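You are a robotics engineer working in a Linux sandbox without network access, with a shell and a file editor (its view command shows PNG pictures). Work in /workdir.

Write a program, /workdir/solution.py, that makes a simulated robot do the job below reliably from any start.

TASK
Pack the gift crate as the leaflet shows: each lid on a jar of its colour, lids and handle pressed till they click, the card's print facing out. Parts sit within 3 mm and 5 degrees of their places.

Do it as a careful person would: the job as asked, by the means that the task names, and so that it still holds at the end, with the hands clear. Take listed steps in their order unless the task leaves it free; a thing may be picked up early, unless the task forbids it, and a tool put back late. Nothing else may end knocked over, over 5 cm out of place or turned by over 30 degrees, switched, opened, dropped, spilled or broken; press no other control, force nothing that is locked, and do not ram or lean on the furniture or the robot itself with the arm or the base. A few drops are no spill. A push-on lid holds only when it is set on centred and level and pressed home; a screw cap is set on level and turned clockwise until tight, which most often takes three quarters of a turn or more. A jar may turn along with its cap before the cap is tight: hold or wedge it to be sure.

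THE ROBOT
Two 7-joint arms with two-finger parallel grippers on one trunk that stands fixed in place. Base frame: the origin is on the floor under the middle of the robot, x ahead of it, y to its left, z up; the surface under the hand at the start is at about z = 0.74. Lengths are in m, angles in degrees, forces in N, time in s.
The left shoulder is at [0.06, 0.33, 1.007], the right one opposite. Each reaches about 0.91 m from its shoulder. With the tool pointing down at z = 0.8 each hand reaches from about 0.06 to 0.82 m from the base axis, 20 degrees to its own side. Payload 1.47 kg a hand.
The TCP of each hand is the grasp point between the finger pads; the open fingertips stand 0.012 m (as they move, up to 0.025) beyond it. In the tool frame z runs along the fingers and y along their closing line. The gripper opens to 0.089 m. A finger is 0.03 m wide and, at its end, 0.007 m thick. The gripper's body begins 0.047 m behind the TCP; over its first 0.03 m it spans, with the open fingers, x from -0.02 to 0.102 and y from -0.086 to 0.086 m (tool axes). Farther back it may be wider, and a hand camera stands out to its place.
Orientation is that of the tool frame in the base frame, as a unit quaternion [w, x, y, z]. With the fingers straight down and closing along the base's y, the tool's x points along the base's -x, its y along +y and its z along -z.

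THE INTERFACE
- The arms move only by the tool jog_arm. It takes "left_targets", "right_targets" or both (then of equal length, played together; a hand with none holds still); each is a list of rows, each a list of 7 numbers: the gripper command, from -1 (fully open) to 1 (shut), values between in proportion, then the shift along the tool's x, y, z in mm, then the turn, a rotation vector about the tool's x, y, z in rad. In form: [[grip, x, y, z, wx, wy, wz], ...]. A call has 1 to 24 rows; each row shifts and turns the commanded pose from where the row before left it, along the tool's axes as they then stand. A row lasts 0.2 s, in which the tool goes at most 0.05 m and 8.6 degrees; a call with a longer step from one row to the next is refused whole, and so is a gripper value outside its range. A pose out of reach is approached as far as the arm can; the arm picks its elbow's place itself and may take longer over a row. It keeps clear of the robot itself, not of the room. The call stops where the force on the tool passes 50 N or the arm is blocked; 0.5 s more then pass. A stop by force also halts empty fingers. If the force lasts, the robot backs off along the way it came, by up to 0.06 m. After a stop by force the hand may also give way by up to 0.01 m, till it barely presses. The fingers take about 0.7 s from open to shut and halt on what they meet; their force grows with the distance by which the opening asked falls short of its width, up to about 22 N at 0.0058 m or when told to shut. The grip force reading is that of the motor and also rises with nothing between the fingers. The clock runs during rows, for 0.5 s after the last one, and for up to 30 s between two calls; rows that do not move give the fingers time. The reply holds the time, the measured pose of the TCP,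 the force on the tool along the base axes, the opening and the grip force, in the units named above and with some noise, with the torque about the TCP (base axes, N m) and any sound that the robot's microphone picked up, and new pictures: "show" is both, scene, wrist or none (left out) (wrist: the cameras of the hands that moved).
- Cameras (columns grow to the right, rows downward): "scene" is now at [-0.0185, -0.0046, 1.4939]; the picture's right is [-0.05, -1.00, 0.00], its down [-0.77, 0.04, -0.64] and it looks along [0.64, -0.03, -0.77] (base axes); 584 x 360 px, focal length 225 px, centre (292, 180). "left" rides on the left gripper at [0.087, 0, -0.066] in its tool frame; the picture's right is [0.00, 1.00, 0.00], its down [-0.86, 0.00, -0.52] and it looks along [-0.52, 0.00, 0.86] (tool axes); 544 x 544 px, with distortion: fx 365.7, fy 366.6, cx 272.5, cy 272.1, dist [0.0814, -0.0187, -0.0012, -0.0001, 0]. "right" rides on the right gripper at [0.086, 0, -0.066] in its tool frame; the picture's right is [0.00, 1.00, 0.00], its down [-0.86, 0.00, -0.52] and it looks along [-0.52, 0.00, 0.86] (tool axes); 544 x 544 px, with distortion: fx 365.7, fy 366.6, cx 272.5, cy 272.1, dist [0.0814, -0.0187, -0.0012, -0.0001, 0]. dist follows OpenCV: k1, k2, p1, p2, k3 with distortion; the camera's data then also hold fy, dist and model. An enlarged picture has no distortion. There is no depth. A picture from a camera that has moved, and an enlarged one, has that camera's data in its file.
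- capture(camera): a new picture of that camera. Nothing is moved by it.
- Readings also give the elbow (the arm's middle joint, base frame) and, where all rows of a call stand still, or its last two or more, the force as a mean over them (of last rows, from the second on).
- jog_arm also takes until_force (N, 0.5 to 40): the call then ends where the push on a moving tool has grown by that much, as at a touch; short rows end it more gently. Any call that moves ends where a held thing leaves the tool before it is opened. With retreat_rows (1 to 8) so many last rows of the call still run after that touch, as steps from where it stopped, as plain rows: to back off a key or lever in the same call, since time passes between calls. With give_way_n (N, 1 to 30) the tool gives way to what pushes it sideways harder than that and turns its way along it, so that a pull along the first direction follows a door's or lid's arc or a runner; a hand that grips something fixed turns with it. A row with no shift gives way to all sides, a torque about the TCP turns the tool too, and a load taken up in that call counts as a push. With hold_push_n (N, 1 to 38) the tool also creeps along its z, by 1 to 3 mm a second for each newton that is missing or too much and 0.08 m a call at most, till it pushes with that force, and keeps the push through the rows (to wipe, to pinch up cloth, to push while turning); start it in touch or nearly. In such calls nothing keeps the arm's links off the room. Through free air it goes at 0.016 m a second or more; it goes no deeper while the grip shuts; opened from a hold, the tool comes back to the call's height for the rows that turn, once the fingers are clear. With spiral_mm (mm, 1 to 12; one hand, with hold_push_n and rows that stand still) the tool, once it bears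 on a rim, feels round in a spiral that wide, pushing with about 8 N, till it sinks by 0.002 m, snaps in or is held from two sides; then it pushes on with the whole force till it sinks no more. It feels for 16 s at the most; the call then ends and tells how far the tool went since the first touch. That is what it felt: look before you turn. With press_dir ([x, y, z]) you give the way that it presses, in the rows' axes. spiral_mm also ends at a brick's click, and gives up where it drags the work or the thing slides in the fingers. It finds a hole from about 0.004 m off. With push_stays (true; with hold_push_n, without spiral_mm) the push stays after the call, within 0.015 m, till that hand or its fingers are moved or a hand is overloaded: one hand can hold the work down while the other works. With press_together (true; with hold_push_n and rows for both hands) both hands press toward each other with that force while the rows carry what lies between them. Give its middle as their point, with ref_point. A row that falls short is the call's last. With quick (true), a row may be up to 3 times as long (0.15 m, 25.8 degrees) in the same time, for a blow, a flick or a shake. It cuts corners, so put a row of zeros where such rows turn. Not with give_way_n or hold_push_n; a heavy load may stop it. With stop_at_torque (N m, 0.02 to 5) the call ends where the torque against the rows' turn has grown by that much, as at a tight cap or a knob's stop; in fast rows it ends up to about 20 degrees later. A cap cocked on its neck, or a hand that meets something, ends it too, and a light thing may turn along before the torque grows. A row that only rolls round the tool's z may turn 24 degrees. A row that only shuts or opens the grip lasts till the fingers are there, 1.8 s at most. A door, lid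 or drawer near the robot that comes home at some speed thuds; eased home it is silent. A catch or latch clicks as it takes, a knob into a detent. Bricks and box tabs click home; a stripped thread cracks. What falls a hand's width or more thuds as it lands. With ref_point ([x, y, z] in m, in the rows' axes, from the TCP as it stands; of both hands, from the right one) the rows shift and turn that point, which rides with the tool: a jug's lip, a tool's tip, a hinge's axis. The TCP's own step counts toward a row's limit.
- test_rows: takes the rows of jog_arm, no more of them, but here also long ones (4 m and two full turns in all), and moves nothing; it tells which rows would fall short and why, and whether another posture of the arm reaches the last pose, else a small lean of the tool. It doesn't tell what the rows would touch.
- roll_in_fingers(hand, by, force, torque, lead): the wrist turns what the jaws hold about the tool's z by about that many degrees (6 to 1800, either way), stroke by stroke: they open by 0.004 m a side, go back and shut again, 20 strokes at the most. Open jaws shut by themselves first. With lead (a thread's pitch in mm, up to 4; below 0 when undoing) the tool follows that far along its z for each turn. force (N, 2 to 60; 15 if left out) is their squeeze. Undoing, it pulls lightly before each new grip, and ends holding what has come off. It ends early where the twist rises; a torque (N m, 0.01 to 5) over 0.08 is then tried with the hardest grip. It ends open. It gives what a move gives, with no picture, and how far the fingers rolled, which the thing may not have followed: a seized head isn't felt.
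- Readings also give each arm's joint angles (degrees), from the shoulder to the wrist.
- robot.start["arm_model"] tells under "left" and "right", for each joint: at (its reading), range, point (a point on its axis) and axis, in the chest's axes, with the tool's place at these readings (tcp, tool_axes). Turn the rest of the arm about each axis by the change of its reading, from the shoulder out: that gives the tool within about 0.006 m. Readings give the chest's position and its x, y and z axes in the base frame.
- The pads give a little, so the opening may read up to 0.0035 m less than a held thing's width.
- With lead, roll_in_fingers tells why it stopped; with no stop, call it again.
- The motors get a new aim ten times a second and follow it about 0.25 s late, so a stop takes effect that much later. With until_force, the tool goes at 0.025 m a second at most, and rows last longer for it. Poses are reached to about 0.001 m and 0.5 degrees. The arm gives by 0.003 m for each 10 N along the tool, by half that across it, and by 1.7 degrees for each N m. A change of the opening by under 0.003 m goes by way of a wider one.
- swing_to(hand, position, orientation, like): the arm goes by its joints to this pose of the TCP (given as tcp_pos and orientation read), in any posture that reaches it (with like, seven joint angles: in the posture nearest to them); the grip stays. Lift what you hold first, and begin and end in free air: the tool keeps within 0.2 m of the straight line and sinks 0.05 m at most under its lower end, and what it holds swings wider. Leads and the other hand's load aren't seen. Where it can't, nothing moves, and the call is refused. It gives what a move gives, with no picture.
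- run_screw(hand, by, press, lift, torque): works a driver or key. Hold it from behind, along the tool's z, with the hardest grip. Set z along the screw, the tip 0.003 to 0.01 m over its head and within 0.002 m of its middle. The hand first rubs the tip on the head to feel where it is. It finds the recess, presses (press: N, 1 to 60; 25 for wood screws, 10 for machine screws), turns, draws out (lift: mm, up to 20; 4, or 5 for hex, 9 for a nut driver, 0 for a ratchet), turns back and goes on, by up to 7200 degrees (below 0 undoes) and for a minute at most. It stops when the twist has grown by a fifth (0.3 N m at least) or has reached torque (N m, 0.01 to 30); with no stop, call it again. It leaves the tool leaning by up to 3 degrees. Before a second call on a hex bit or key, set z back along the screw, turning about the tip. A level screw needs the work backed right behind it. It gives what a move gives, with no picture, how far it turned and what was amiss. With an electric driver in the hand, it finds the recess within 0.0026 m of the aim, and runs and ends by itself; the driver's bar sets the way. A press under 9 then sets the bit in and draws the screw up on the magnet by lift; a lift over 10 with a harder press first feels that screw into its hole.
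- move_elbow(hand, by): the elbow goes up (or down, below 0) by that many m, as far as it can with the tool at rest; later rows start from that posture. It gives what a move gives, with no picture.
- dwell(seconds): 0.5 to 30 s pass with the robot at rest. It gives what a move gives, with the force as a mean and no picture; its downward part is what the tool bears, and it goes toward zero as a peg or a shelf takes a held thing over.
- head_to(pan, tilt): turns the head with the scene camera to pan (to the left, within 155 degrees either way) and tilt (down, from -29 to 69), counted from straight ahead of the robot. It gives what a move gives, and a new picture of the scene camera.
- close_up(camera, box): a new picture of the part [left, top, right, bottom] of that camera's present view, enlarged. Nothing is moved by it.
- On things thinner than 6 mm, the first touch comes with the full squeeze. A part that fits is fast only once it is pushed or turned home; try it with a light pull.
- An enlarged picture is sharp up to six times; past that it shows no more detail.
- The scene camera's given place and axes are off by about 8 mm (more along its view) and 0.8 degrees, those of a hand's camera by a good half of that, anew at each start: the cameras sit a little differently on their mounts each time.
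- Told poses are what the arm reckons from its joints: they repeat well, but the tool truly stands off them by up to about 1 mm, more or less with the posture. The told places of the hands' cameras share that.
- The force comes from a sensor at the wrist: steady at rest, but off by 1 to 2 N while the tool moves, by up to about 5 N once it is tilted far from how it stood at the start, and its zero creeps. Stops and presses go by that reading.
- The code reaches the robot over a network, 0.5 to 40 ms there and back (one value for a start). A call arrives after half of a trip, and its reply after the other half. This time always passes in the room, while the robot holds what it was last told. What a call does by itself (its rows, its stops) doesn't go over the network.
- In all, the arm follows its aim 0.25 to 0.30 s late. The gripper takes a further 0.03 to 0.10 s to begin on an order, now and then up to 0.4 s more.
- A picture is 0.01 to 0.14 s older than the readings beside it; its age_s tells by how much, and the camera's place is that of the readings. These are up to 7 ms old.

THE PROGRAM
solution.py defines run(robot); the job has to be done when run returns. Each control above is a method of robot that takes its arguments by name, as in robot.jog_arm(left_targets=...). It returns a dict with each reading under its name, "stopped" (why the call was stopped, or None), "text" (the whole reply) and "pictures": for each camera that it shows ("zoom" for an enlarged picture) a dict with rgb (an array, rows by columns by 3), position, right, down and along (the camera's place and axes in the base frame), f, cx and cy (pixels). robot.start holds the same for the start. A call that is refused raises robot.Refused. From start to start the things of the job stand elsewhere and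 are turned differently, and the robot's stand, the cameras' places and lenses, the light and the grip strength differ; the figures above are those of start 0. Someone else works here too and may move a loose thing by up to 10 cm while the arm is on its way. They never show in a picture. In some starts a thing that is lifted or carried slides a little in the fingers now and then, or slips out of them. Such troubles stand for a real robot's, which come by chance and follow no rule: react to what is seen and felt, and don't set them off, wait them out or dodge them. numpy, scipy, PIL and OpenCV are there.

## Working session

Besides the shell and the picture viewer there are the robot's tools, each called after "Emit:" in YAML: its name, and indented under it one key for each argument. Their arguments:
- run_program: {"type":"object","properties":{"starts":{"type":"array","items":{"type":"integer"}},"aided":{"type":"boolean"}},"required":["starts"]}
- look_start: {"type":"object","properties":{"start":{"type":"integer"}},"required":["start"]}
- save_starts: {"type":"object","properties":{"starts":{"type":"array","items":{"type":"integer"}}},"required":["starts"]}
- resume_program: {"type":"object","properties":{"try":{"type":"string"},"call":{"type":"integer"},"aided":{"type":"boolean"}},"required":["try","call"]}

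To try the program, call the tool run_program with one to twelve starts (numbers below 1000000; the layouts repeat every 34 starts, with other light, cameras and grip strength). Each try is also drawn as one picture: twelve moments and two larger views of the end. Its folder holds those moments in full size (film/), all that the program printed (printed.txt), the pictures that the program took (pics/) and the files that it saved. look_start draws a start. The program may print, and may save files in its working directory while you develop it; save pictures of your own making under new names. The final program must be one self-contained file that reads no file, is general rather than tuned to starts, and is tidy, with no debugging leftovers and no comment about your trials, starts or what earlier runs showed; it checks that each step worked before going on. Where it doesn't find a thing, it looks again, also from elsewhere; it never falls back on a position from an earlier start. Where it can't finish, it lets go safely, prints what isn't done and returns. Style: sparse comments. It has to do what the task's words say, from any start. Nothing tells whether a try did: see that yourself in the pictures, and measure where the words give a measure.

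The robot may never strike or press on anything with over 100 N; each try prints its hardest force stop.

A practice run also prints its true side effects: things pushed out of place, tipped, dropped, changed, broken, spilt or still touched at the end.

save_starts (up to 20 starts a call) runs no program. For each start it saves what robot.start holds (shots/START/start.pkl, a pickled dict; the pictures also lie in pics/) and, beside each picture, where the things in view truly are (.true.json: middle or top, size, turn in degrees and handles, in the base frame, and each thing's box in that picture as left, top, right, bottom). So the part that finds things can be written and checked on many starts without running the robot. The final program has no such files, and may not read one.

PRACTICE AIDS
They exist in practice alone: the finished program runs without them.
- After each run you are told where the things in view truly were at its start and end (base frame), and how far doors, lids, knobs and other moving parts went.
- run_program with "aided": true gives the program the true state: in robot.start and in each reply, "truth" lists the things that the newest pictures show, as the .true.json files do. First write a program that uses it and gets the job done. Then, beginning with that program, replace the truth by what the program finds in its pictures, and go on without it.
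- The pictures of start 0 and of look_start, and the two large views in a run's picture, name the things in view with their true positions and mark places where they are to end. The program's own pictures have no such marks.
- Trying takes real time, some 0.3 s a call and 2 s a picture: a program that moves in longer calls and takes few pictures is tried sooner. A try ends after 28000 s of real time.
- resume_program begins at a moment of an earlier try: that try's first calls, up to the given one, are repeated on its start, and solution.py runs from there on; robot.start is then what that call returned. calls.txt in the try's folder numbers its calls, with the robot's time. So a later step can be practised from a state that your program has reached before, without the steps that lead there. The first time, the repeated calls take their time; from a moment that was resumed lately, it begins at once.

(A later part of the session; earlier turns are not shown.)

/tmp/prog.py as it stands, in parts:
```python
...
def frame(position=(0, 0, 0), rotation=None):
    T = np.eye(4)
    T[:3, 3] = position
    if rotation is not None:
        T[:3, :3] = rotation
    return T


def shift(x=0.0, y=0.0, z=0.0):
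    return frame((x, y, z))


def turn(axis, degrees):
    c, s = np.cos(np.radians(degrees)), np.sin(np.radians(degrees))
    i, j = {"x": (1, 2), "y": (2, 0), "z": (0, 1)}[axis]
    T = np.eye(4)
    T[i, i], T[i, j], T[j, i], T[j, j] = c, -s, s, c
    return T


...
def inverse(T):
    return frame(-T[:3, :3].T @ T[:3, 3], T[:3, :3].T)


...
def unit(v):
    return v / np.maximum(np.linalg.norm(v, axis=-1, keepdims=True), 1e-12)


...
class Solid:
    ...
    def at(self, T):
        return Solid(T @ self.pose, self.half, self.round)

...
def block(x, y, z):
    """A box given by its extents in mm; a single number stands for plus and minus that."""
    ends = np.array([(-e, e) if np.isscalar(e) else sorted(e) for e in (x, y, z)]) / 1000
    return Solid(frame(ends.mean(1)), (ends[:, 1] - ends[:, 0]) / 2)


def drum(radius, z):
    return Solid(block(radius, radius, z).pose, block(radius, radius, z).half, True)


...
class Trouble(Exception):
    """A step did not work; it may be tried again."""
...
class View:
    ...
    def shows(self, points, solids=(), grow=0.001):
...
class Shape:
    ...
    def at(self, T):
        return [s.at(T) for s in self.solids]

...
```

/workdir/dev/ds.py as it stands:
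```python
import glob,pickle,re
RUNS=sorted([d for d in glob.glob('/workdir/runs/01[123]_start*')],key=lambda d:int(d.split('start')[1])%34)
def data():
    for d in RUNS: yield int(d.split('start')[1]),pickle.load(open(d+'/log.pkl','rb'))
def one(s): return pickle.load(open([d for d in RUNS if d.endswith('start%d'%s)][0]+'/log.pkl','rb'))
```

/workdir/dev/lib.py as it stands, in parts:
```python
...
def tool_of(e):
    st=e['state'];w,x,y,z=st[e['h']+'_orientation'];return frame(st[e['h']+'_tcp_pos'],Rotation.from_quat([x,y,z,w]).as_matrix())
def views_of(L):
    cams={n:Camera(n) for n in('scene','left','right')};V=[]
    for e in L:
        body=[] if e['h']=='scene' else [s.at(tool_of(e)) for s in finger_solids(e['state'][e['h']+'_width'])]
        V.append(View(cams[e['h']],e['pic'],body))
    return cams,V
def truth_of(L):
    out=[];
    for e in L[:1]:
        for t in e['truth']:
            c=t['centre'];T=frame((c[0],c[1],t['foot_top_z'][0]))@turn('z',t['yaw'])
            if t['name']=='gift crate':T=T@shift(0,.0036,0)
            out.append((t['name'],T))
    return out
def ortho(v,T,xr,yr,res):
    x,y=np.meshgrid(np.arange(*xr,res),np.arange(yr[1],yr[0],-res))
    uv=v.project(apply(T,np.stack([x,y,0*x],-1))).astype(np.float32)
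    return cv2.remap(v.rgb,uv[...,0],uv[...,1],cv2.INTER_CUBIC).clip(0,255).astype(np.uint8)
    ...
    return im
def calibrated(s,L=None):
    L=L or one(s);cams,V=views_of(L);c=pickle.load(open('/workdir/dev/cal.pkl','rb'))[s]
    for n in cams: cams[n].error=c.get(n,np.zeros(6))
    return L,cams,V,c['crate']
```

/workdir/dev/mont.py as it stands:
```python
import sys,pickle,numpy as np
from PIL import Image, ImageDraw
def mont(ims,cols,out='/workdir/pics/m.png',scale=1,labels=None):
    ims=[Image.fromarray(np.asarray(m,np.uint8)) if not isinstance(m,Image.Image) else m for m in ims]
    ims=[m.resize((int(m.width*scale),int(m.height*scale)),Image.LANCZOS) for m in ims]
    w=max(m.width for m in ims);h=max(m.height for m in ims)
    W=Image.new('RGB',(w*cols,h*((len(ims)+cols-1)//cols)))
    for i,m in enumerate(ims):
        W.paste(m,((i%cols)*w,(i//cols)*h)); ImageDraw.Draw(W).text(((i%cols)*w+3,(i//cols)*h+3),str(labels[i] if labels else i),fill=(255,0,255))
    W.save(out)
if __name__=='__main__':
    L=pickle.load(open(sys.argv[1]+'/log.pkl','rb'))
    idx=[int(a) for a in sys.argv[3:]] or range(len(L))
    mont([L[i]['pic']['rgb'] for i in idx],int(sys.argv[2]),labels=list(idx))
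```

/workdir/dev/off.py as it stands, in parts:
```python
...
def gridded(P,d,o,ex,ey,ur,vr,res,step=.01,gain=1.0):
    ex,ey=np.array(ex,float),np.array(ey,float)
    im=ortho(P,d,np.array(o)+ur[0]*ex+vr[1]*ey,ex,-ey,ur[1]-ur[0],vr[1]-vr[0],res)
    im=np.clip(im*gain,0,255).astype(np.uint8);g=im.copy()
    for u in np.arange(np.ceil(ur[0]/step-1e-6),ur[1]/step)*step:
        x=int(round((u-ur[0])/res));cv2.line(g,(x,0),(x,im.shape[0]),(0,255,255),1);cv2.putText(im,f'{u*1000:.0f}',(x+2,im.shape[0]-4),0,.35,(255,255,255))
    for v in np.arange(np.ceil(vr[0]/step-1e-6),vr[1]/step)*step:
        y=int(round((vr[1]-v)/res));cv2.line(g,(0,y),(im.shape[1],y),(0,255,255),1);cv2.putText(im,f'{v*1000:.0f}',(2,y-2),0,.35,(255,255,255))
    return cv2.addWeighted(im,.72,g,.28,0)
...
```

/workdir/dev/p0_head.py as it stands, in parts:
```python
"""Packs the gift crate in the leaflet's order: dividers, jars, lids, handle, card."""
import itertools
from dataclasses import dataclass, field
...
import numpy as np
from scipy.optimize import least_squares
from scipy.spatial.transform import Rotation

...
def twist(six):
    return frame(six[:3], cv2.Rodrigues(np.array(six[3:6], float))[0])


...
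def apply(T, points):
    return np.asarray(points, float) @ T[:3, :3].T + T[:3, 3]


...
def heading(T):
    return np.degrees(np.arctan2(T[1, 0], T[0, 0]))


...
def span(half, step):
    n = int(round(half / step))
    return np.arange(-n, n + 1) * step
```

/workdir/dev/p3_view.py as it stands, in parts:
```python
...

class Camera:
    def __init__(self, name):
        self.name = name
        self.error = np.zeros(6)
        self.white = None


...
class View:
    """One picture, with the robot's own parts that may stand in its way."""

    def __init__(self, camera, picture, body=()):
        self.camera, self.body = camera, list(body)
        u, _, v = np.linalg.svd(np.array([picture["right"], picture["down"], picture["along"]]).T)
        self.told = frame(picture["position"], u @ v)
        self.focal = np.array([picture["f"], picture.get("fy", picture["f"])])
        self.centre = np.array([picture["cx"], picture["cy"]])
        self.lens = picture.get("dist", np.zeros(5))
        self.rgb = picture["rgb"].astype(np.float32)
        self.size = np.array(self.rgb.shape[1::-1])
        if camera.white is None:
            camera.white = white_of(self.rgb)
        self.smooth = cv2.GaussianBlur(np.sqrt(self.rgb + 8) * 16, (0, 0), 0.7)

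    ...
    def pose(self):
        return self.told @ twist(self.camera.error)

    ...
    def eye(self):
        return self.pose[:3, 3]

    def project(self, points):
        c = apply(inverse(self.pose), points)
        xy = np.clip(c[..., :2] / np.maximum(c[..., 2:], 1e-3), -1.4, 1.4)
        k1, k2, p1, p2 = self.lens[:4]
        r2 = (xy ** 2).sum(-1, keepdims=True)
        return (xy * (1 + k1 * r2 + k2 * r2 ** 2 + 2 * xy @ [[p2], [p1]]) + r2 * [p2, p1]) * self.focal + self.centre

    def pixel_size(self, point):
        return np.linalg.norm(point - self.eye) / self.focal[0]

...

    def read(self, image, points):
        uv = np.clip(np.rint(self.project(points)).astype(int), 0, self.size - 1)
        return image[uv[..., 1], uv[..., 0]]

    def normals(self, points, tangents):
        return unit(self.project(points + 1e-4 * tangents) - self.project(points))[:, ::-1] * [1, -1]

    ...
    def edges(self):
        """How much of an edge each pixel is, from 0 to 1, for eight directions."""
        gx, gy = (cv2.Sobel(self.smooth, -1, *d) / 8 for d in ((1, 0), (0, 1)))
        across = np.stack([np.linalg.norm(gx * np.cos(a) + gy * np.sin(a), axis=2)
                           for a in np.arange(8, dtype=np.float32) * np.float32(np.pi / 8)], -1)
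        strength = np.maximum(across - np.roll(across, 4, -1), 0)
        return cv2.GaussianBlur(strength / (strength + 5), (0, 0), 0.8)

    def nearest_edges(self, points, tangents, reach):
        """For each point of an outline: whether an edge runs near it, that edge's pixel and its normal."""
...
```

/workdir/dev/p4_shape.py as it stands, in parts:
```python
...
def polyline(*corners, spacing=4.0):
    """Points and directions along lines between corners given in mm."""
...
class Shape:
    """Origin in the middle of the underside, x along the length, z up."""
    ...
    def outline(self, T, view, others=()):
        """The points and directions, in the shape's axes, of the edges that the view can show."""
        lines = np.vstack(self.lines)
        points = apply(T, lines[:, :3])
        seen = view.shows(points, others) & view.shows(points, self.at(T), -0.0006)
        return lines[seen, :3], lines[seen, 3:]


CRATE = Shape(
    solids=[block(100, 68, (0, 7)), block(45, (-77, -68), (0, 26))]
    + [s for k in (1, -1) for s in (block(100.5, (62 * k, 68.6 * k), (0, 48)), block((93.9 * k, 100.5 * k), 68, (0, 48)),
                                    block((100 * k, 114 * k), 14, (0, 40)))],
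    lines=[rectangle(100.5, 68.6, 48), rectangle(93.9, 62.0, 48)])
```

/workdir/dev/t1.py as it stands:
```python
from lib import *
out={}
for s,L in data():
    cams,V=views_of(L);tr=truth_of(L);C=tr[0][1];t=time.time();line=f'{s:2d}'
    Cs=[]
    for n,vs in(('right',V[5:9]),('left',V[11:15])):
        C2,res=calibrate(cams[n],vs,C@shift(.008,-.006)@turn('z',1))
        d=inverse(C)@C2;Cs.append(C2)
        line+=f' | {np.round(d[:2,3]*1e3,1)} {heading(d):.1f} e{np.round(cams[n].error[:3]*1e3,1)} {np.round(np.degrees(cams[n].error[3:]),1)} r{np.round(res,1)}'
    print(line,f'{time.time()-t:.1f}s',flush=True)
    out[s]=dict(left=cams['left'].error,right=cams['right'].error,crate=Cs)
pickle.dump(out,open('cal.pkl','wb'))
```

```bash
cd /workdir/dev; python3 - <<'E'
s=open('p3_view.py').read()
s=s.replace('''    def __init__(self, camera, picture, body=()):
        self.camera, self.body = camera, list(body)
        u, _, v = np.linalg.svd(np.array([picture["right"], picture["down"], picture["along"]]).T)
        self.told = frame(picture["position"], u @ v)
''','''    def __init__(self, camera, picture, body=(), tool=None):
        self.camera, self.body, self.tool = camera, list(body), tool
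        u, _, v = np.linalg.svd(np.array([picture["right"], picture["down"], picture["along"]]).T)
        self.told = frame(picture["position"], u @ v) if tool is None else tool @ HAND_CAMERA
''')
s=s.replace('''class Camera:''','''HAND_CAMERA = shift(0.0864, 0, -0.0663) @ turn("y", -31.1) @ turn("z", 90)


class Camera:''')
open('p3_view.py','w').write(s)
s=open('lib.py').read()
s=s.replace("V.append(View(cams[e['h']],e['pic'],body))","V.append(View(cams[e['h']],e['pic'],body,None if e['h']=='scene' else tool_of(e)))")
open('lib.py','w').write(s)
E
python3 - <<'E'
from lib import *
L=one(3);cams,V=views_of(L);print(inverse(V[5].told)@View(cams['right'],L[5]['pic']).told)
E
python3 t1.py | cut -c1-150 | head -3; python3 t3.py >/dev/null; python3 t4.py
```

```text
[[ 1.      0.0005 -0.0006 -0.0001]
 [-0.0005  1.      0.0006 -0.0009]
 [ 0.0006 -0.0006  1.     -0.001 ]
 [ 0.      0.      0.      1.    ]]
 0 | [-0.   0.4] -0.0 e[ 0.2 -5.1  8.8] [ 0.  -0.   0.6] r[0.2 0.2 0.1 0.2] | [-0.7 -0.6] -0.2 e[ 6.9  4.  -6.1] [-0.5 -0.2  0.1] r[0.3 0.3 0.2 0.3] 8
 1 | [0.1 0.7] 0.7 e[-0.3  5.8  0.7] [-0.3  0.4 -0.3] r[0.2 0.2 0.2 0.2] | [-0.3  0.7] 0.4 e[-1.1 -2.7 -0.8] [0.8 0.2 0. ] r[0.2 0.1 0.2 0.2] 7.4s
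 2 | [-0.3  0.4] -1.7 e[5.8 0.2 7.3] [-0.4 -0.5  1.3] r[0.2 0.2 0.2 0.2] | [-0.   0.7] 0.7 e[ 0.   3.4 12.4] [-0.9  0.6 -1.3] r[0.4 0.4 0.3 0.4] 8.2s
FF 0 [ 11.3888 -15.6305  51.8984  10.3223   0.452    0.    ]
[0.3161 0.1557] [0.5441 0.2575]
err mean [ 0.5338 -0.4725  0.3034 -0.1565  0.0574 -0.0353] sd [2.9786 3.0447 6.0739 0.3368 0.2443 0.2875]
f%,cx,cy [0. 0. 0.] [0. 0. 0.]
L-R sd [0.7076 0.9428 0.2122] [1.9391 2.3673 0.5692]
FF 1 [ 11.3027 -15.6292  51.969   10.2596   0.493    0.    ]
[0.2987 0.1533] [0.5432 0.2526]
err mean [ 0.5526 -0.4966  0.0062 -0.1617  0.0205 -0.0272] sd [2.9895 3.0818 6.1153 0.3413 0.3541 0.2979]
f%,cx,cy [ 0.1098 -0.2502 -0.0574] [0.3551 1.2805 1.9364]
L-R sd [0.7145 0.9387 0.2141] [1.9132 2.3695 0.6284]
```

```bash
cd /workdir/dev; python3 - <<'E'
s=open('p5_fit.py').read()
i=s.index('def calibrate')
s=s[:i]+'''def sighting(shape, T, view, others=()):
    """The edges of a shape near T in a view whose camera is not yet calibrated."""
    T = fit(shape, T, [view], others, freedom(5, 1))[0]
    m = match(shape, T, view, others, 1.5)
    good = np.abs(m.errors(T)) < 1
    return Matches(view, m.points[good], m.pixels[good], m.normals[good], m.sought)


def adjust(camera, fixed, rims=(), crate=np.eye(4), free=STANDING):
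    """Sets the camera's error from sightings of things at known poses and of the crate; returns the crate's pose."""
    def residuals(p):
        camera.error = MOUNTING * p[:6]
        return np.concatenate([0.5 * m.errors(T) for m, T in fixed]
                              + [0.3 * m.errors(crate @ twist(free * p[6:])) for m in rims] + [p])

    p = least_squares(residuals, np.r_[camera.error / MOUNTING, np.zeros(6)], loss="soft_l1").x
    residuals(p)
    return crate @ twist(free * p[6:])


def calibrate_hand(camera, views, crate, others=()):
    """Finds how a hand's camera sits from its open fingertips and the crate's rim; returns the crate's pose."""
    pads = []
    for view in views:
        body, view.body = view.body, []
        pads.append(search(PADS, view.tool, [view], (), 0.014, 0.011, 0.018) if not pads else pads[0])
        view.body = body
    return crate
'''
open('p5_fit.py','w').write(s)
E
cat > p5_fit.py <<'E'


# ---------------------------------------------------------------- fitting shapes to pictures

def search(shape, T, views, others=(), x=0.0, y=0.0, z=0.0, spins=(0.0,), axis="z"):
    """The pose near T whose outline lies best on edges, and how well (0 to 1)."""
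    step = 1.5 * min(view.pixel_size(T[:3, 3]) for view in views)
    shifts = np.stack(np.meshgrid(span(x, step), span(y, step), span(z, 1.5 * step)), -1).reshape(-1, 3)
    moves = (shifts @ T[:3, :3].T).astype(np.float32)[:, None]
    outlines = [shape.outline(T, view, others) for view in views]
    best = 0.0, T
    for spin in spins:
        turned, total, count = T @ turn(axis, spin), 0.0, 0
        for view, (points, tangents) in zip(views, outlines):
            every = 1 + len(points) // 80
            points, tangents = apply(turned, points[::every]), tangents[::every] @ turned[:3, :3].T
            if len(points):
                nx, ny = view.normals(points, tangents).T
                way = np.rint(np.arctan2(ny, nx) * 8 / np.pi).astype(int) % 8
                u, v = view.pixels(points.astype(np.float32) + moves)
                total, count = total + view.edges[v, u, way].sum(1), count + len(points)
        if count and total.max() / count > best[0]:
            best = total.max() / count, T @ frame(shifts[total.argmax()]) @ turn(axis, spin)
    return best[1], best[0]


@dataclass
class Matches:
    """Outline points of a shape and the edges found for them in one view."""
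    view: View
    points: np.ndarray
    pixels: np.ndarray
    normals: np.ndarray
    sought: int

    def errors(self, T):
        return ((self.view.project(apply(T, self.points)) - self.pixels) * self.normals).sum(1)


def match(shape, T, view, others, reach):
    points, tangents = shape.outline(T, view, others)
    if not len(points):
        return Matches(view, points, np.zeros((0, 2)), np.zeros((0, 2)), 0)
    found, pixels, normals = view.nearest_edges(apply(T, points), tangents @ T[:3, :3].T, reach)
    return Matches(view, points[found], pixels[found], normals[found], len(points))


def freedom(shifts, turns):
    """How far a pose may be off: along its axes in mm, about them in degrees."""
    return np.r_[np.broadcast_to(shifts, 3) / 1000, np.radians(np.broadcast_to(turns, 3))]


STANDING = freedom((10, 10, 0.1), (0.02, 0.02, 10))
MOUNTING = freedom((3, 3, 6), 0.35)


def solve(errors, p, scale=0.6):
    """Least squares that gives little weight to stray edges; the unknowns are counted in their freedoms."""
    for _ in range(6):
        e, unknowns = errors(p), np.eye(len(p))
        J = np.array([errors(p + 1e-4 * d) - e for d in unknowns]) / 1e-4
        weighed = J / (1 + (e / scale) ** 2)
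        p = p - np.linalg.solve(weighed @ J.T + unknowns, weighed @ e + p)
    return p


def fit(shape, T, views, others=(), free=STANDING, reaches=(3, 2, 1.5)):
    """The pose refined on the edges, the share of the outline that they bear out, and its number of points."""
    start, p = T, np.zeros(6)
    for reach in reaches:
        matches = [match(shape, T, view, others, reach) for view in views]
        p = solve(lambda p: np.concatenate([m.errors(start @ twist(free * p)) for m in matches]), p, reach / 3)
        T = start @ twist(free * p)
    sought = sum(m.sought for m in matches)
    return T, sum((np.abs(m.errors(T)) < 1).sum() for m in matches) / max(sought, 1), sought


def sighting(shape, T, view, others=()):
    """The edges of a shape near T in a view whose camera is not yet calibrated."""
    T = fit(shape, T, [view], others, freedom(4, 1))[0]
    m = match(shape, T, view, others, 1.5)
    good = np.abs(m.errors(T)) < 1
    return Matches(view, m.points[good], m.pixels[good], m.normals[good], m.sought)


def adjust(camera, known, rims=(), crate=np.eye(4)):
    """Sets the camera's error from sightings of things at known poses and of the crate; returns the crate's pose."""
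    def errors(p):
        camera.error = MOUNTING * p[:6]
        return np.concatenate([m.errors(T) for m, T in known] + [0.5 * m.errors(crate @ twist(STANDING * p[6:])) for m in rims])

    p = solve(errors, solve(errors, np.r_[camera.error / MOUNTING, np.zeros(6)], 100), 1)
    errors(p)
    return crate @ twist(STANDING * p[6:])


def calibrate(camera, views, crate, others=()):
    """Finds how a hand's camera sits, from its open fingertips and the crate's rim; returns the crate's pose."""
    bare = [view.unhidden(inverse(view.tool)) for view in views]
    T, _ = search(PADS, np.eye(4), bare[:3], (), 0.014, 0.011, 0.018)
    pads = [(sighting(PADS, T, view), np.eye(4)) for view in bare]
    adjust(camera, pads)
    rims = [sighting(CRATE, search(CRATE, crate, [view], others, 0.03, 0.03, 0, span(4, 1))[0], view, others) for view in views]
    rims = [m for m in rims if len(m.points) > max(60, 0.5 * m.sought)]
    if len(rims) < 2:
        raise Trouble("the crate does not show in the hand's camera")
    return adjust(camera, pads, rims, crate)
E
python3 - <<'E'
s=open('p3_view.py').read()
a=s.index('    def project');b=s.index('    def pixel_size')
s=s[:a]+'''    def unhidden(self, T):
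        """This view without the robot's parts, in other axes."""
        view = copy.copy(self)
        view.told, view.body = T @ self.told, []
        return view

    def project(self, points):
        back = inverse(self.pose).astype(points.dtype)
        x, y, z = np.moveaxis(points @ back[:3, :3].T + back[:3, 3], -1, 0)
        x, y = (np.clip(a / np.maximum(z, 1e-3), -1.4, 1.4) for a in (x, y))
        (k1, k2, p1, p2), (fx, fy), (cx, cy) = self.lens[:4], self.focal, self.centre
        r2 = x * x + y * y
        scale = 1 + r2 * (k1 + k2 * r2) + 2 * (p2 * x + p1 * y)
        return np.stack([(x * scale + p2 * r2) * fx + cx, (y * scale + p1 * r2) * fy + cy], -1)

    def pixels(self, points):
        uv = np.clip((self.project(points) + 0.5).astype(np.int32), 0, self.size - 1)
        return uv[..., 0], uv[..., 1]

'''+s[b:]
a=s.index('    def read');b=s.index('    def normals')
s=s[:a]+s[b:]
s=s.replace('''        self.focal = np.array([picture["f"], picture.get("fy", picture["f"])])
        self.centre = np.array([picture["cx"], picture["cy"]])
        self.lens = picture.get("dist", np.zeros(5))
''','''        self.focal = float(picture["f"]), float(picture.get("fy", picture["f"]))
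        self.centre = float(picture["cx"]), float(picture["cy"])
        self.lens = [float(k) for k in picture.get("dist", np.zeros(5))]
''').replace("self.size = np.array(self.rgb.shape[1::-1])","self.size = np.array(self.rgb.shape[1::-1], np.int32)")
open('p3_view.py','w').write(s)
s=open('p0_head.py').read().replace("import itertools","import copy\nimport itertools").replace("from scipy.optimize import least_squares\n","")
open('p0_head.py','w').write(s)
s=open('p4_shape.py').read()
s+='''
PADS = Shape([], [polyline(*ends, spacing=1.5) for k in (1, -1) for ends in (
    ((12, 44.85 * k, 11.4), (-14, 44.85 * k, 11.4)), ((-15.6, 44.85 * k, 10), (-15.6, 44.85 * k, -17)),
    ((15, 51.9 * k, 12), (15, 51.9 * k, -4)), ((15, 44.4 * k, 10.3), (15, 52.9 * k, 10.3)))])
'''
open('p4_shape.py','w').write(s)
E
cat > t1.py <<'E'
from lib import *
out={}
for s,L in data():
    cams,V=views_of(L);tr=truth_of(L);C=tr[0][1];t=time.time();line=f'{s:2d}'
    Cs=[]
    for n,vs in(('right',V[5:9]),('left',V[11:15])):
        C2=calibrate(cams[n],vs,C@shift(.012,-.016)@turn('z',2))
        d=inverse(C)@C2;Cs.append(C2)
        per=np.array([(inverse(C2)@fit(CRATE,C2,[v])[0])[:2,3] for v in vs])*1e3
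        line+=f' | {np.round(d[:2,3]*1e3,1)} {heading(d):.1f} e{np.round(cams[n].error[:3]*1e3,0)} spread {np.abs(per).max():.1f}'
    T,sc=search(CRATE,Cs[0],V[1:5],(),.03,.03,0,span(3,1))
    adjust(cams['scene'],[(sighting(CRATE,T,v),Cs[0]) for v in V[1:5]])
    print(line,np.round(cams['scene'].error[:3]*1e3),np.round(np.degrees(cams['scene'].error[3:]),1),f'{time.time()-t:.1f}s',flush=True)
    out[s]=dict(left=cams['left'].error,right=cams['right'].error,scene=cams['scene'].error,crate=Cs)
pickle.dump(out,open('cal.pkl','wb'))
E
python3 t1.py
```

```text
 0 | [-0.1  0.3] 0.1 e[-0. -5.  9.] spread 0.2 | [-0.6 -0.6] 0.1 e[ 6.  4. -6.] spread 0.2 [-3. -9. -9.] [-0.  -0.5  0.6] 6.0s
 1 | [0.1 0.7] 0.4 e[0. 6. 0.] spread 0.2 | [-0.3  0.7] 0.4 e[-1. -3. -1.] spread 0.2 [ 3. -4. 17.] [ 0.4 -0.5 -0.1] 5.1s
 2 | [-0.4  0.3] -0.4 e[3. 1. 7.] spread 0.7 | [0.2 0.6] -0.4 e[ 1.  4. 13.] spread 0.5 [-1.  0. -8.] [-0.  -0.4  0. ] 5.7s
 3 | [-0.6  0.4] 0.1 e[4. 2. 8.] spread 0.5 | [-1.   0.4] 0.0 e[-2. -3.  4.] spread 0.3 [ 2. -8.  7.] [0.1 0.1 0. ] 5.7s
 4 | [0.6 0.6] 0.3 e[2. 1. 8.] spread 0.3 | [-0.5  1.3] 0.3 e[-0. -7. -3.] spread 0.2 [-8. -0. -4.] [-0.5 -0.9  0. ] 5.7s
 5 | [0.1 0.4] -0.1 e[  0.   4. -11.] spread 0.2 | [-0.2  0.8] -0.2 e[ 6.  2. -4.] spread 0.2 [ 1.  4. -4.] [0.5 0.3 0.3] 5.0s
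 6 | [-0.2 -1.5] -0.0 e[ 2.  1. -5.] spread 0.4 | [-0.   0.2] 0.0 e[-4. -2. -4.] spread 0.2 [-1. -1. -1.] [ 0.4 -0.  -0.4] 5.4s
 7 | [ 0.2 -0.1] -0.2 e[1. 2. 6.] spread 0.2 | [ 0.1 -0.1] -0.4 e[-1. -0.  3.] spread 0.5 [-2. -1. 14.] [-0.2  0.1 -0.5] 5.3s
 8 | [ 0.1 -0. ] 0.1 e[-1. -1. -8.] spread 0.5 | [-0.8  0.3] 0.0 e[-1. -2. -8.] spread 0.7 [ 2.  1. 10.] [0.1 0.2 0.2] 5.5s
 9 | [-0.4  0.6] -0.2 e[ 0. -0.  3.] spread 0.4 | [ 0.3 -0.3] -0.4 e[-0. -2.  1.] spread 0.1 [ 3.  0. -9.] [-0.5  0.6  0.5] 5.8s
44 | [-0.4  1.4] -0.2 e[0. 1. 4.] spread 0.5 | [-0.4 -0.9] -0.4 e[ 4. -4.  1.] spread 0.4 [5. 0. 2.] [ 0.3  0.  -1.3] 5.4s
45 | [-0.2  0.4] 0.1 e[-3.  6. 12.] spread 0.3 | [-0.1  0.9] 0.1 e[ 5. -2. -3.] spread 0.1 [  1.  -5. -11.] [-0.2 -0.7 -0.2] 5.5s
46 | [0.  0.4] -0.5 e[ 0.  1. -1.] spread 0.2 | [1.  1.8] -0.6 e[-5. -4. -5.] spread 0.4 [ 3. -9. 11.] [0.1 0.4 0. ] 5.3s
47 | [0.3 1.2] -0.0 e[-2. -1.  1.] spread 1.0 | [0.1 0.5] 0.0 e[ 4.  4. -1.] spread 0.5 [ 3. -7. 18.] [-0.   0.4  0.8] 5.3s
14 | [-0.6  2.4] 0.5 e[ 6.  3. -2.] spread 0.9 | [-1.1  2.1] 0.3 e[-0. -3. -2.] spread 1.3 [-2. -2. -9.] [ 0.  -0.2  0.3] 5.4s
49 | [-1.5 -0. ] 0.2 e[-3.  1.  3.] spread 0.2 | [0.5 1.2] -0.3 e[ 5.  0. -9.] spread 0.5 [ 0. -6.  1.] [-0.3  0.1 -0.5] 5.2s
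50 | [ 0.6 -0.6] -0.3 e[-0. -1. -3.] spread 0.2 | [0.6 0.5] -0.5 e[-2. -2.  6.] spread 0.3 [  1. -17.  18.] [-0.1 -0.2 -0.1] 5.9s
51 | [0.7 0.1] -0.3 e[ 4. -3. -3.] spread 0.8 | [ 0.2 -0.2] -0.2 e[-1. -5. -0.] spread 1.5 [-3. -8. -1.] [-0.4 -0.2 -0. ] 6.1s
52 | [-0.2  0.3] 0.3 e[-6. -4. -1.] spread 0.2 | [-0.2  0. ] 0.4 e[ -2.  -3. -11.] spread 0.3 [ 2. -6. 10.] [-0.2  0.4  0.5] 5.8s
53 | [-0.4  0. ] 0.1 e[ 1. -1. 11.] spread 0.3 | [0.4 0.2] 0.2 e[2. 0. 3.] spread 0.3 [ -2.   7. -22.] [-0.9 -0.7  0. ] 6.1s
```

```bash
cd /workdir/dev
cat > t2.py <<'E'
from lib import *
from collections import defaultdict
S=defaultdict(list);rng=np.random.default_rng(0)
for s,L in data():
    L,cams,V,C=calibrated(s,L);tr=truth_of(L);sol={}
    for i,(n,T) in enumerate(tr):
        sol[i]=CRATE.at(T) if 'crate' in n else [(drum(26,(0,85)) if 'jar' in n else drum(26.5,(0,12)) if 'lid' in n else block(93,2,(0,40)) if 'long' in n else block(2,61,(0,40)) if 'short' in n else block(40,1.5,(0,56))).at(T)]
    card=[T for n,T in tr if 'card' in n][0];sol[99]=[block(110,12,(-6,120)).at(frame(card[:3,3]+[-.123,-.124,0]))]
    for v in V[1:]:
        hsv=cv2.cvtColor(cv2.GaussianBlur(v.rgb,(0,0),.7)/v.camera.white.astype(np.float32),cv2.COLOR_RGB2HSV)
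        for i,(n,T) in enumerate(tr):
            a=rng.uniform(0,6.3,60);r=rng.uniform(0,1,60)**.5;c,sn=np.cos(a),np.sin(a);u=rng.uniform(-1,1,60);P={}
            if 'lid' in n:P[n]=np.c_[c*r*18,sn*r*18,0*r+12]
            if 'jar' in n:P[n]=np.c_[c*26,sn*26,28+u*12];P['sticks']=np.c_[c*r*14,sn*r*14,0*r+85]
            if 'crate' in n:P['rim']=np.r_[np.c_[u*95,np.sign(c)*65.3,0*u+48]];P['cfloor']=np.c_[u*80,c*50,0*u+7];P['holder']=np.c_[u*35,0*u-77,15+c*5];P['cwall']=np.c_[u*90,0*u+68.6,25+c*15]
            if 'long' in n:P['divider']=np.c_[u*80,np.sign(c)*2,30+sn*6];P['tray']=np.c_[u*100,-120+c*20,0*u-2]
            if 'card' in n:P['card']=np.c_[u*30,-1.5+0*u,30+c*15];P['table']=np.c_[u*400-200,-400+c*80,0*u-6]
            for k,p in P.items():
                p=apply(T,p/1000);ok=v.shows(p,[x for j in sol if j!=i for x in sol[j]],.004)&v.shows(p,sol[i],-.0012)
                if 'jar' in k: ok&=(unit(v.eye-p)*unit((p-T[:3,3])*[1,1,0])).sum(1)>.35
                uu,vv=v.pixels(p[ok]);S[k].append(hsv[vv,uu])
for k,x in S.items():
    x=np.vstack(x);h=(x[:,0]+60)%360-60
    print(f'{k:11s}',len(x),'H',np.percentile(h,[1,5,25,50,75,95,99]).round(),'S',np.percentile(x[:,1],[1,5,25,50,75,95,99]).round(2),'V',np.percentile(x[:,2],[1,5,50,95]).round())
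names=list(S);ims=[]
for k in names:
    x=np.vstack(S[k]);H=np.histogram2d(x[:,1],(x[:,0]+30)%360,[50,130],[[0,1],[0,260]])[0][::-1]
    im=cv2.resize((np.log1p(H/len(x)*3e3)/5*255).clip(0,255).astype(np.uint8),None,fx=4,fy=4,interpolation=0);im=np.dstack([im]*3)
    for h in range(-20,230,20): im[:,(h+30)*2,1]=120;cv2.putText(im,str(h),((h+30)*2-8,196),0,.33,(0,255,255))
    im[::40,:,1]=120;ims.append(im)
mont(ims,3,labels=names)
E
python3 t2.py
```

```text
rim         14670 H [31. 33. 35. 37. 40. 46. 51.] S [0.33 0.37 0.42 0.45 0.49 0.53 0.56] V [ 85. 110. 159. 213.]
cfloor      14432 H [28. 29. 32. 35. 40. 50. 61.] S [0.36 0.4  0.45 0.49 0.54 0.63 0.75] V [ 41.  55. 116. 184.]
holder      7573 H [-42.  -4.  25.  34.  58.  86. 285.] S [0.02 0.04 0.18 0.34 0.46 0.6  0.65] V [ 19.  30.  61. 123.]
cwall       5494 H [29. 31. 34. 35. 38. 59. 73.] S [0.3  0.37 0.42 0.45 0.48 0.53 0.58] V [ 45.  58. 113. 187.]
divider     2803 H [-15.   9.  21.  25.  27.  38. 238.] S [0.1  0.21 0.37 0.51 0.58 0.63 0.66] V [ 23.  35.  58. 103.]
tray        4107 H [180. 200. 216. 218. 219. 222. 223.] S [0.44 0.54 0.62 0.67 0.68 0.7  0.71] V [ 35.  48. 109. 148.]
chilli jar  3533 H [-2.  1.  3.  5.  9. 22. 40.] S [0.23 0.33 0.59 0.74 0.78 0.81 0.84] V [ 47.  57.  97. 171.]
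sticks      27655 H [ -6.  18.  25.  33.  37. 154. 245.] S [0.02 0.09 0.46 0.63 0.75 0.89 0.96] V [ 19.  35.  89. 155.]
celery jar  3226 H [111. 119. 128. 132. 135. 141. 215.] S [0.14 0.2  0.41 0.56 0.63 0.7  0.73] V [ 38.  47.  82. 139.]
cheese jar  3299 H [ 39.  41.  43.  45.  48.  57. 109.] S [0.25 0.71 0.82 0.86 0.89 0.93 0.95] V [ 46.  65. 123. 199.]
card        4412 H [-38.  11.  46.  85. 109. 230. 272.] S [0.01 0.01 0.05 0.1  0.17 0.29 0.39] V [ 64.  89. 150. 211.]
table       3951 H [-34.  42.  94. 110. 227. 259. 282.] S [0.   0.01 0.02 0.05 0.11 0.21 0.32] V [ 77.  93. 147. 219.]
red lid     13398 H [-13.  -5.   2.   4.   5.  11.  16.] S [0.28 0.43 0.64 0.71 0.75 0.8  0.83] V [ 92. 104. 154. 236.]
green lid   13737 H [123. 126. 129. 132. 134. 141. 158.] S [0.17 0.3  0.48 0.55 0.6  0.65 0.71] V [ 61.  76. 111. 174.]
yellow lid  6247 H [40. 43. 45. 47. 49. 53. 57.] S [0.23 0.37 0.66 0.83 0.88 0.93 0.95] V [102. 129. 178. 245.]
```

View /workdir/pics/m.png

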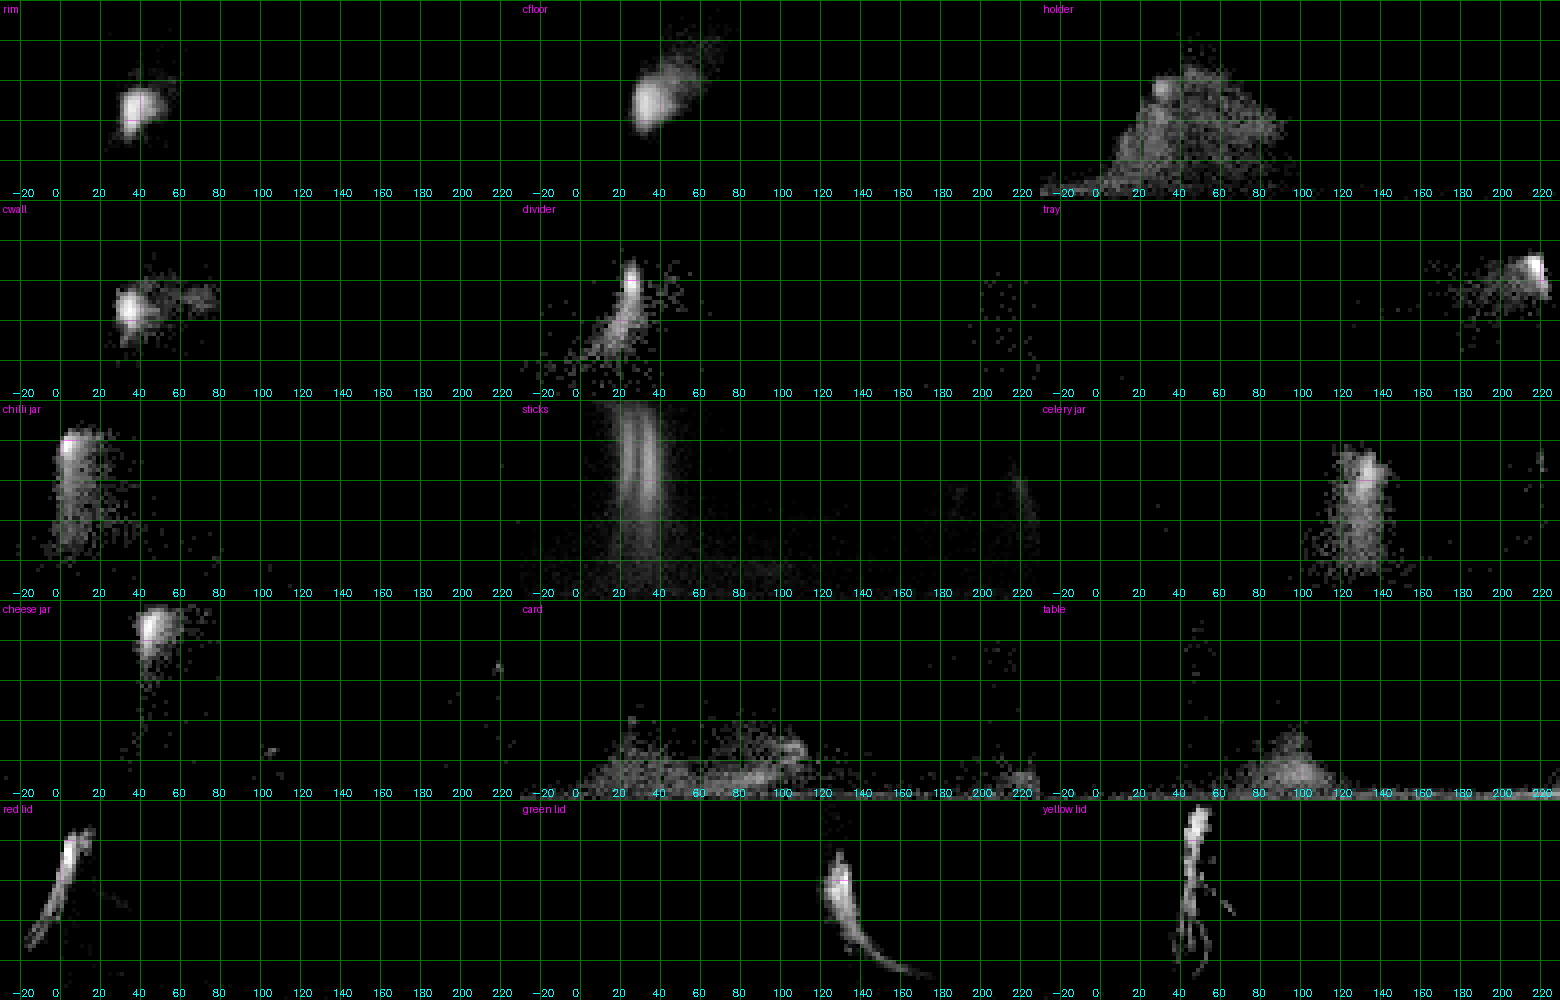

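```bash
cd /workdir/dev; cat >> lib.py <<'E'
def grid_on(im,xr,yr,res,step=.01):
    im=im.astype(np.uint8).copy();g=im.copy()
    for u in np.arange(np.ceil(xr[0]/step-1e-6),xr[1]/step)*step:
        x=int(round((u-xr[0])/res));cv2.line(g,(x,0),(x,im.shape[0]),(0,255,255),1)
        for a in(im,g):cv2.putText(a,f'{u*1000:.0f}',(x+2,im.shape[0]-4),0,.35,(0,0,255))
    for v in np.arange(np.ceil(yr[0]/step-1e-6),yr[1]/step)*step:
        y=int(round((yr[1]-v)/res));cv2.line(g,(0,y),(im.shape[1],y),(0,255,255),1)
        for a in(im,g):cv2.putText(a,f'{v*1000:.0f}',(2,y-2),0,.35,(0,0,255))
    return cv2.addWeighted(im,.75,g,.25,0)
E
cat > t2.py <<'E'
from lib import *
planes=[(shift(0,0,.048),(.075,.125),(-.025,.025)),(shift(0,0,.040),(.075,.125),(-.025,.025)),(shift(0,0,.048),(.01,.06),(.035,.085)),(shift(0,0,.026),(.01,.06),(-.10,-.05)),(shift(0,0,.022),(.01,.06),(-.10,-.05)),(shift(0,0,.044),(.075,.125),(-.025,.025))]
A=[[] for p in planes]
for s,L in data():
    L,cams,V,C=calibrated(s,L)
    for i in(5,6,7,8,11,12,13,14):
        v=V[i];c=fit(CRATE,C[i>10],[v])[0]
        for a,(F,xr,yr) in zip(A,planes):
            p=apply(c@F,[[np.mean(xr),np.mean(yr),0]])
            if v.shows(p,CRATE.at(c)[2:3]+CRATE.at(c)[5:6])[0] and unit(v.eye-p)[0,2]>.8: a.append(ortho(v,c@F,xr,yr,.0001)/v.camera.white)
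mont([grid_on(np.mean(a,0)*1.3,xr,yr,.0001,.005) for a,(F,xr,yr) in zip(A,planes)],3,labels=[f'z{p[0][2,3]} n{len(a)}' for p,a in zip(planes,A)])
E
python3 t2.py
```

```text
(no output)
```

View /workdir/pics/m.png

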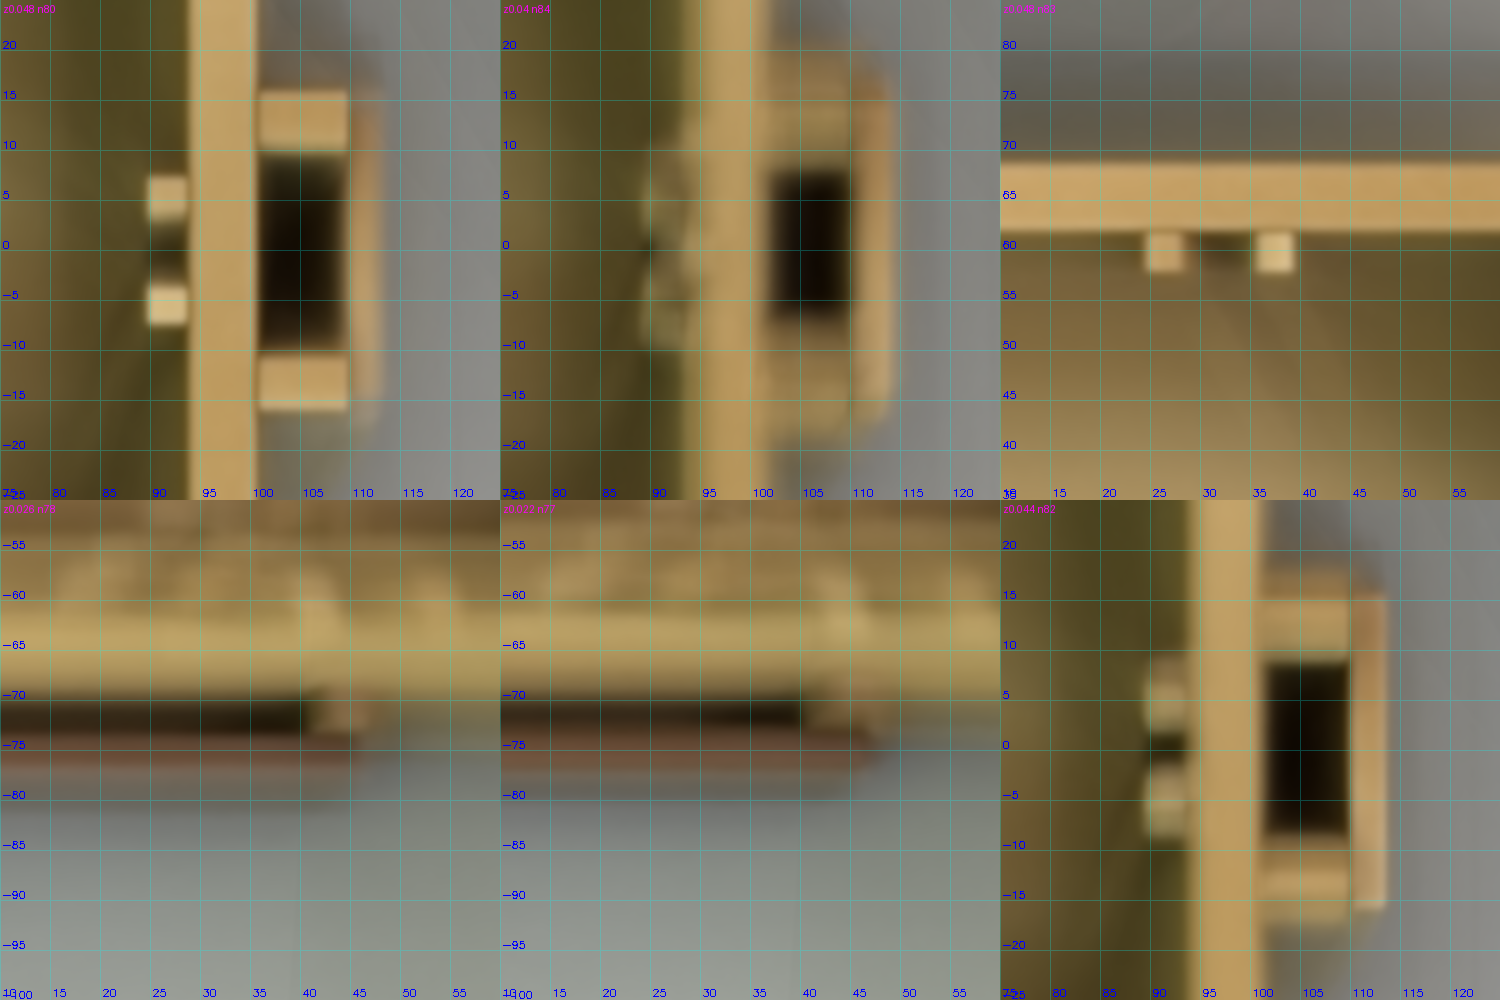

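```bash
cd /workdir/dev; cat > t2.py <<'E'
from lib import *
planes=[('long',.752,(-.30,.06),(-.16,.16)),('card',.752,(-.30,.06),(-.20,.12)),('card',.8646,(-.27,.03),(-.16,-.09))]
A=[[] for p in planes]
for s,L in data():
    L,cams,V,C=calibrated(s,L);tr=truth_of(L)
    for a,(n,z,xr,yr) in zip(A,planes):
        T=[T for m,T in tr if n in m][0]@turn('z',90);T[2,3]=z
        for i in((15,16) if n=='long' else (9,10)):
            v=V[i];x,y=np.meshgrid(np.arange(*xr,.0004),np.arange(yr[1],yr[0],-.0004))
            im=ortho(v,T,xr,yr,.0004)/v.camera.white;ok=v.shows(apply(T,np.stack([x,y,0*x],-1).reshape(-1,3))).reshape(x.shape)
            im[~ok]=np.nan;a.append(im.astype(np.float16))
mont([grid_on(np.nan_to_num(np.nanmedian(np.array(a,np.float32),0)).clip(0,200)*1.25,xr,yr,.0004,.02) for a,(n,z,xr,yr) in zip(A,planes)],2)
im=cv2.imread('/workdir/pics/m.png');cv2.imwrite('/workdir/pics/m.png',im[:980])
E
python3 t2.py 2>/dev/null
```

```text
(no output)
```

View /workdir/pics/m.png

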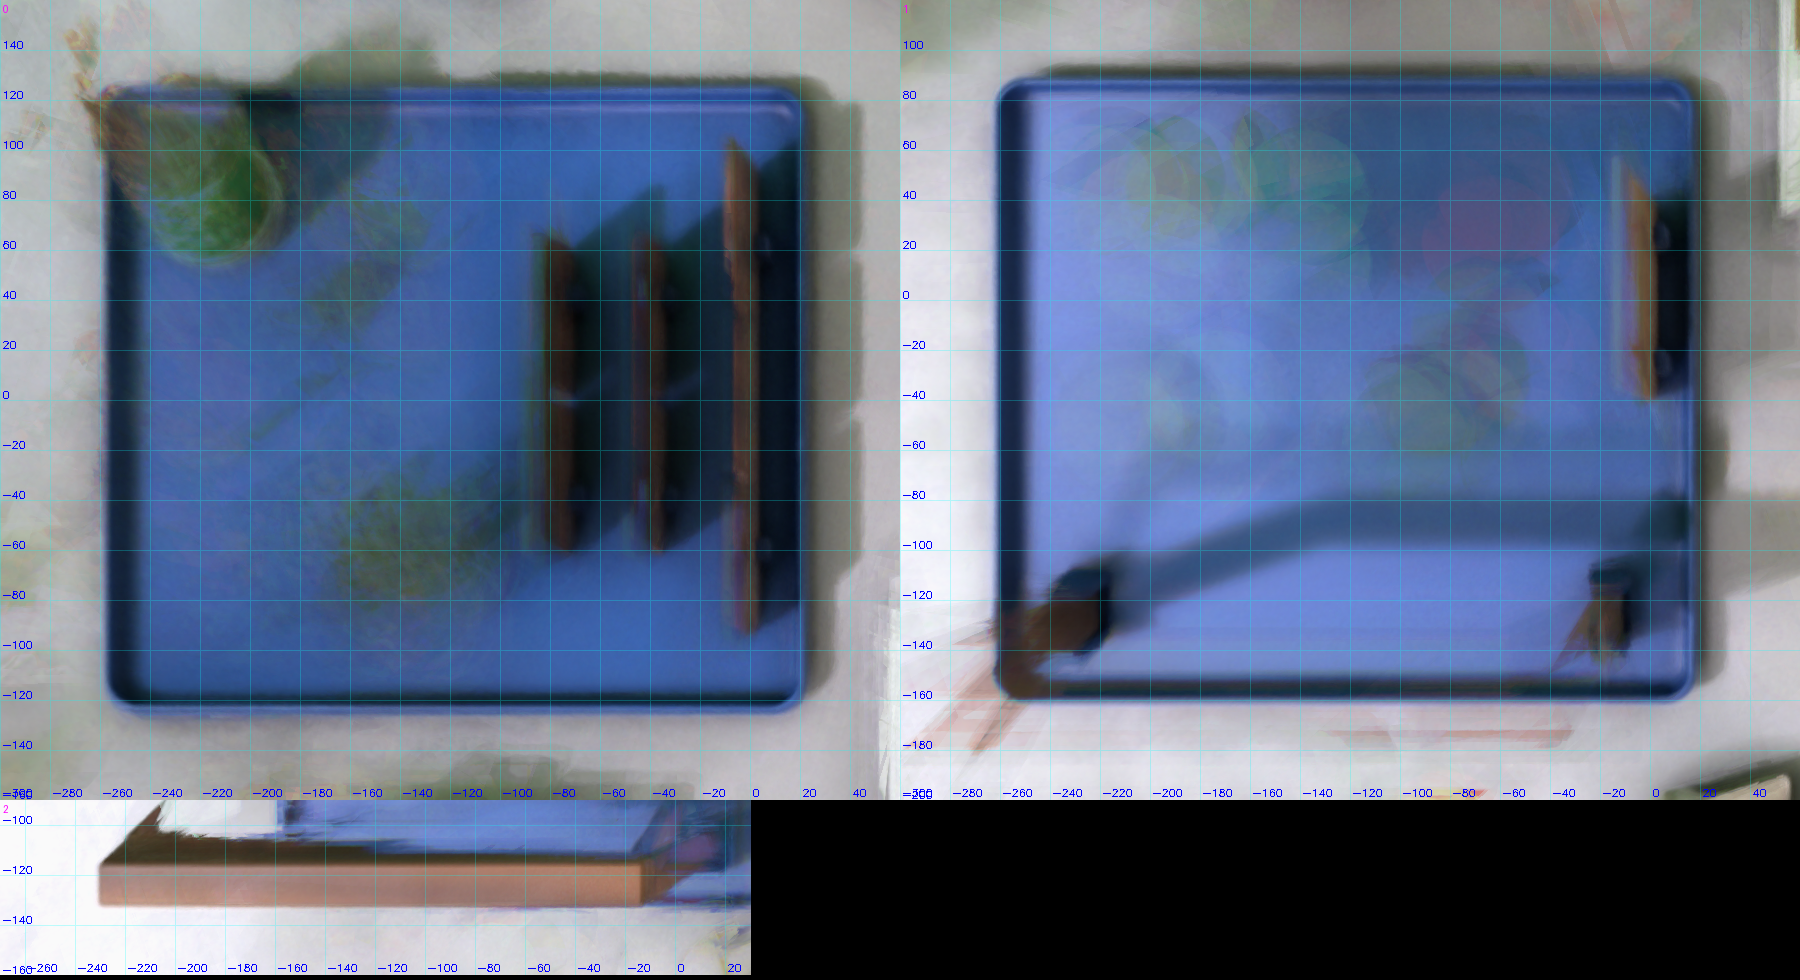

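```bash
cd /workdir/dev; cat > t2.py <<'E'
from lib import *
ims=[]
for s,i in((14,10),(14,16),(3,0),(14,13)):
    L,cams,V,C=calibrated(s);v=V[i]
    if i: ims.append(grid_on(ortho(v,shift(0,0,.74),(.75,1.0),(-.35,.2),.001),(.75,1.0),(-.35,.2),.001,.05))
    else:
        ims.append(grid_on(ortho(v,shift(0,0,.74),(.75,1.0),(-.35,.2),.001),(.75,1.0),(-.35,.2),.001,.05))
        for a in(10,15,20,25):
            F=shift(.785,0,.74)@turn('y',a-90)
            ims.append(grid_on(ortho(v,F,(-.02,.35),(-.35,.2),.001),(-.02,.35),(-.35,.2),.001,.05))
W=np.hstack(ims);cv2.imwrite('/workdir/pics/m.png',W[...,::-1])
E
python3 t2.py 2>/dev/null
```

```text
(no output)
```

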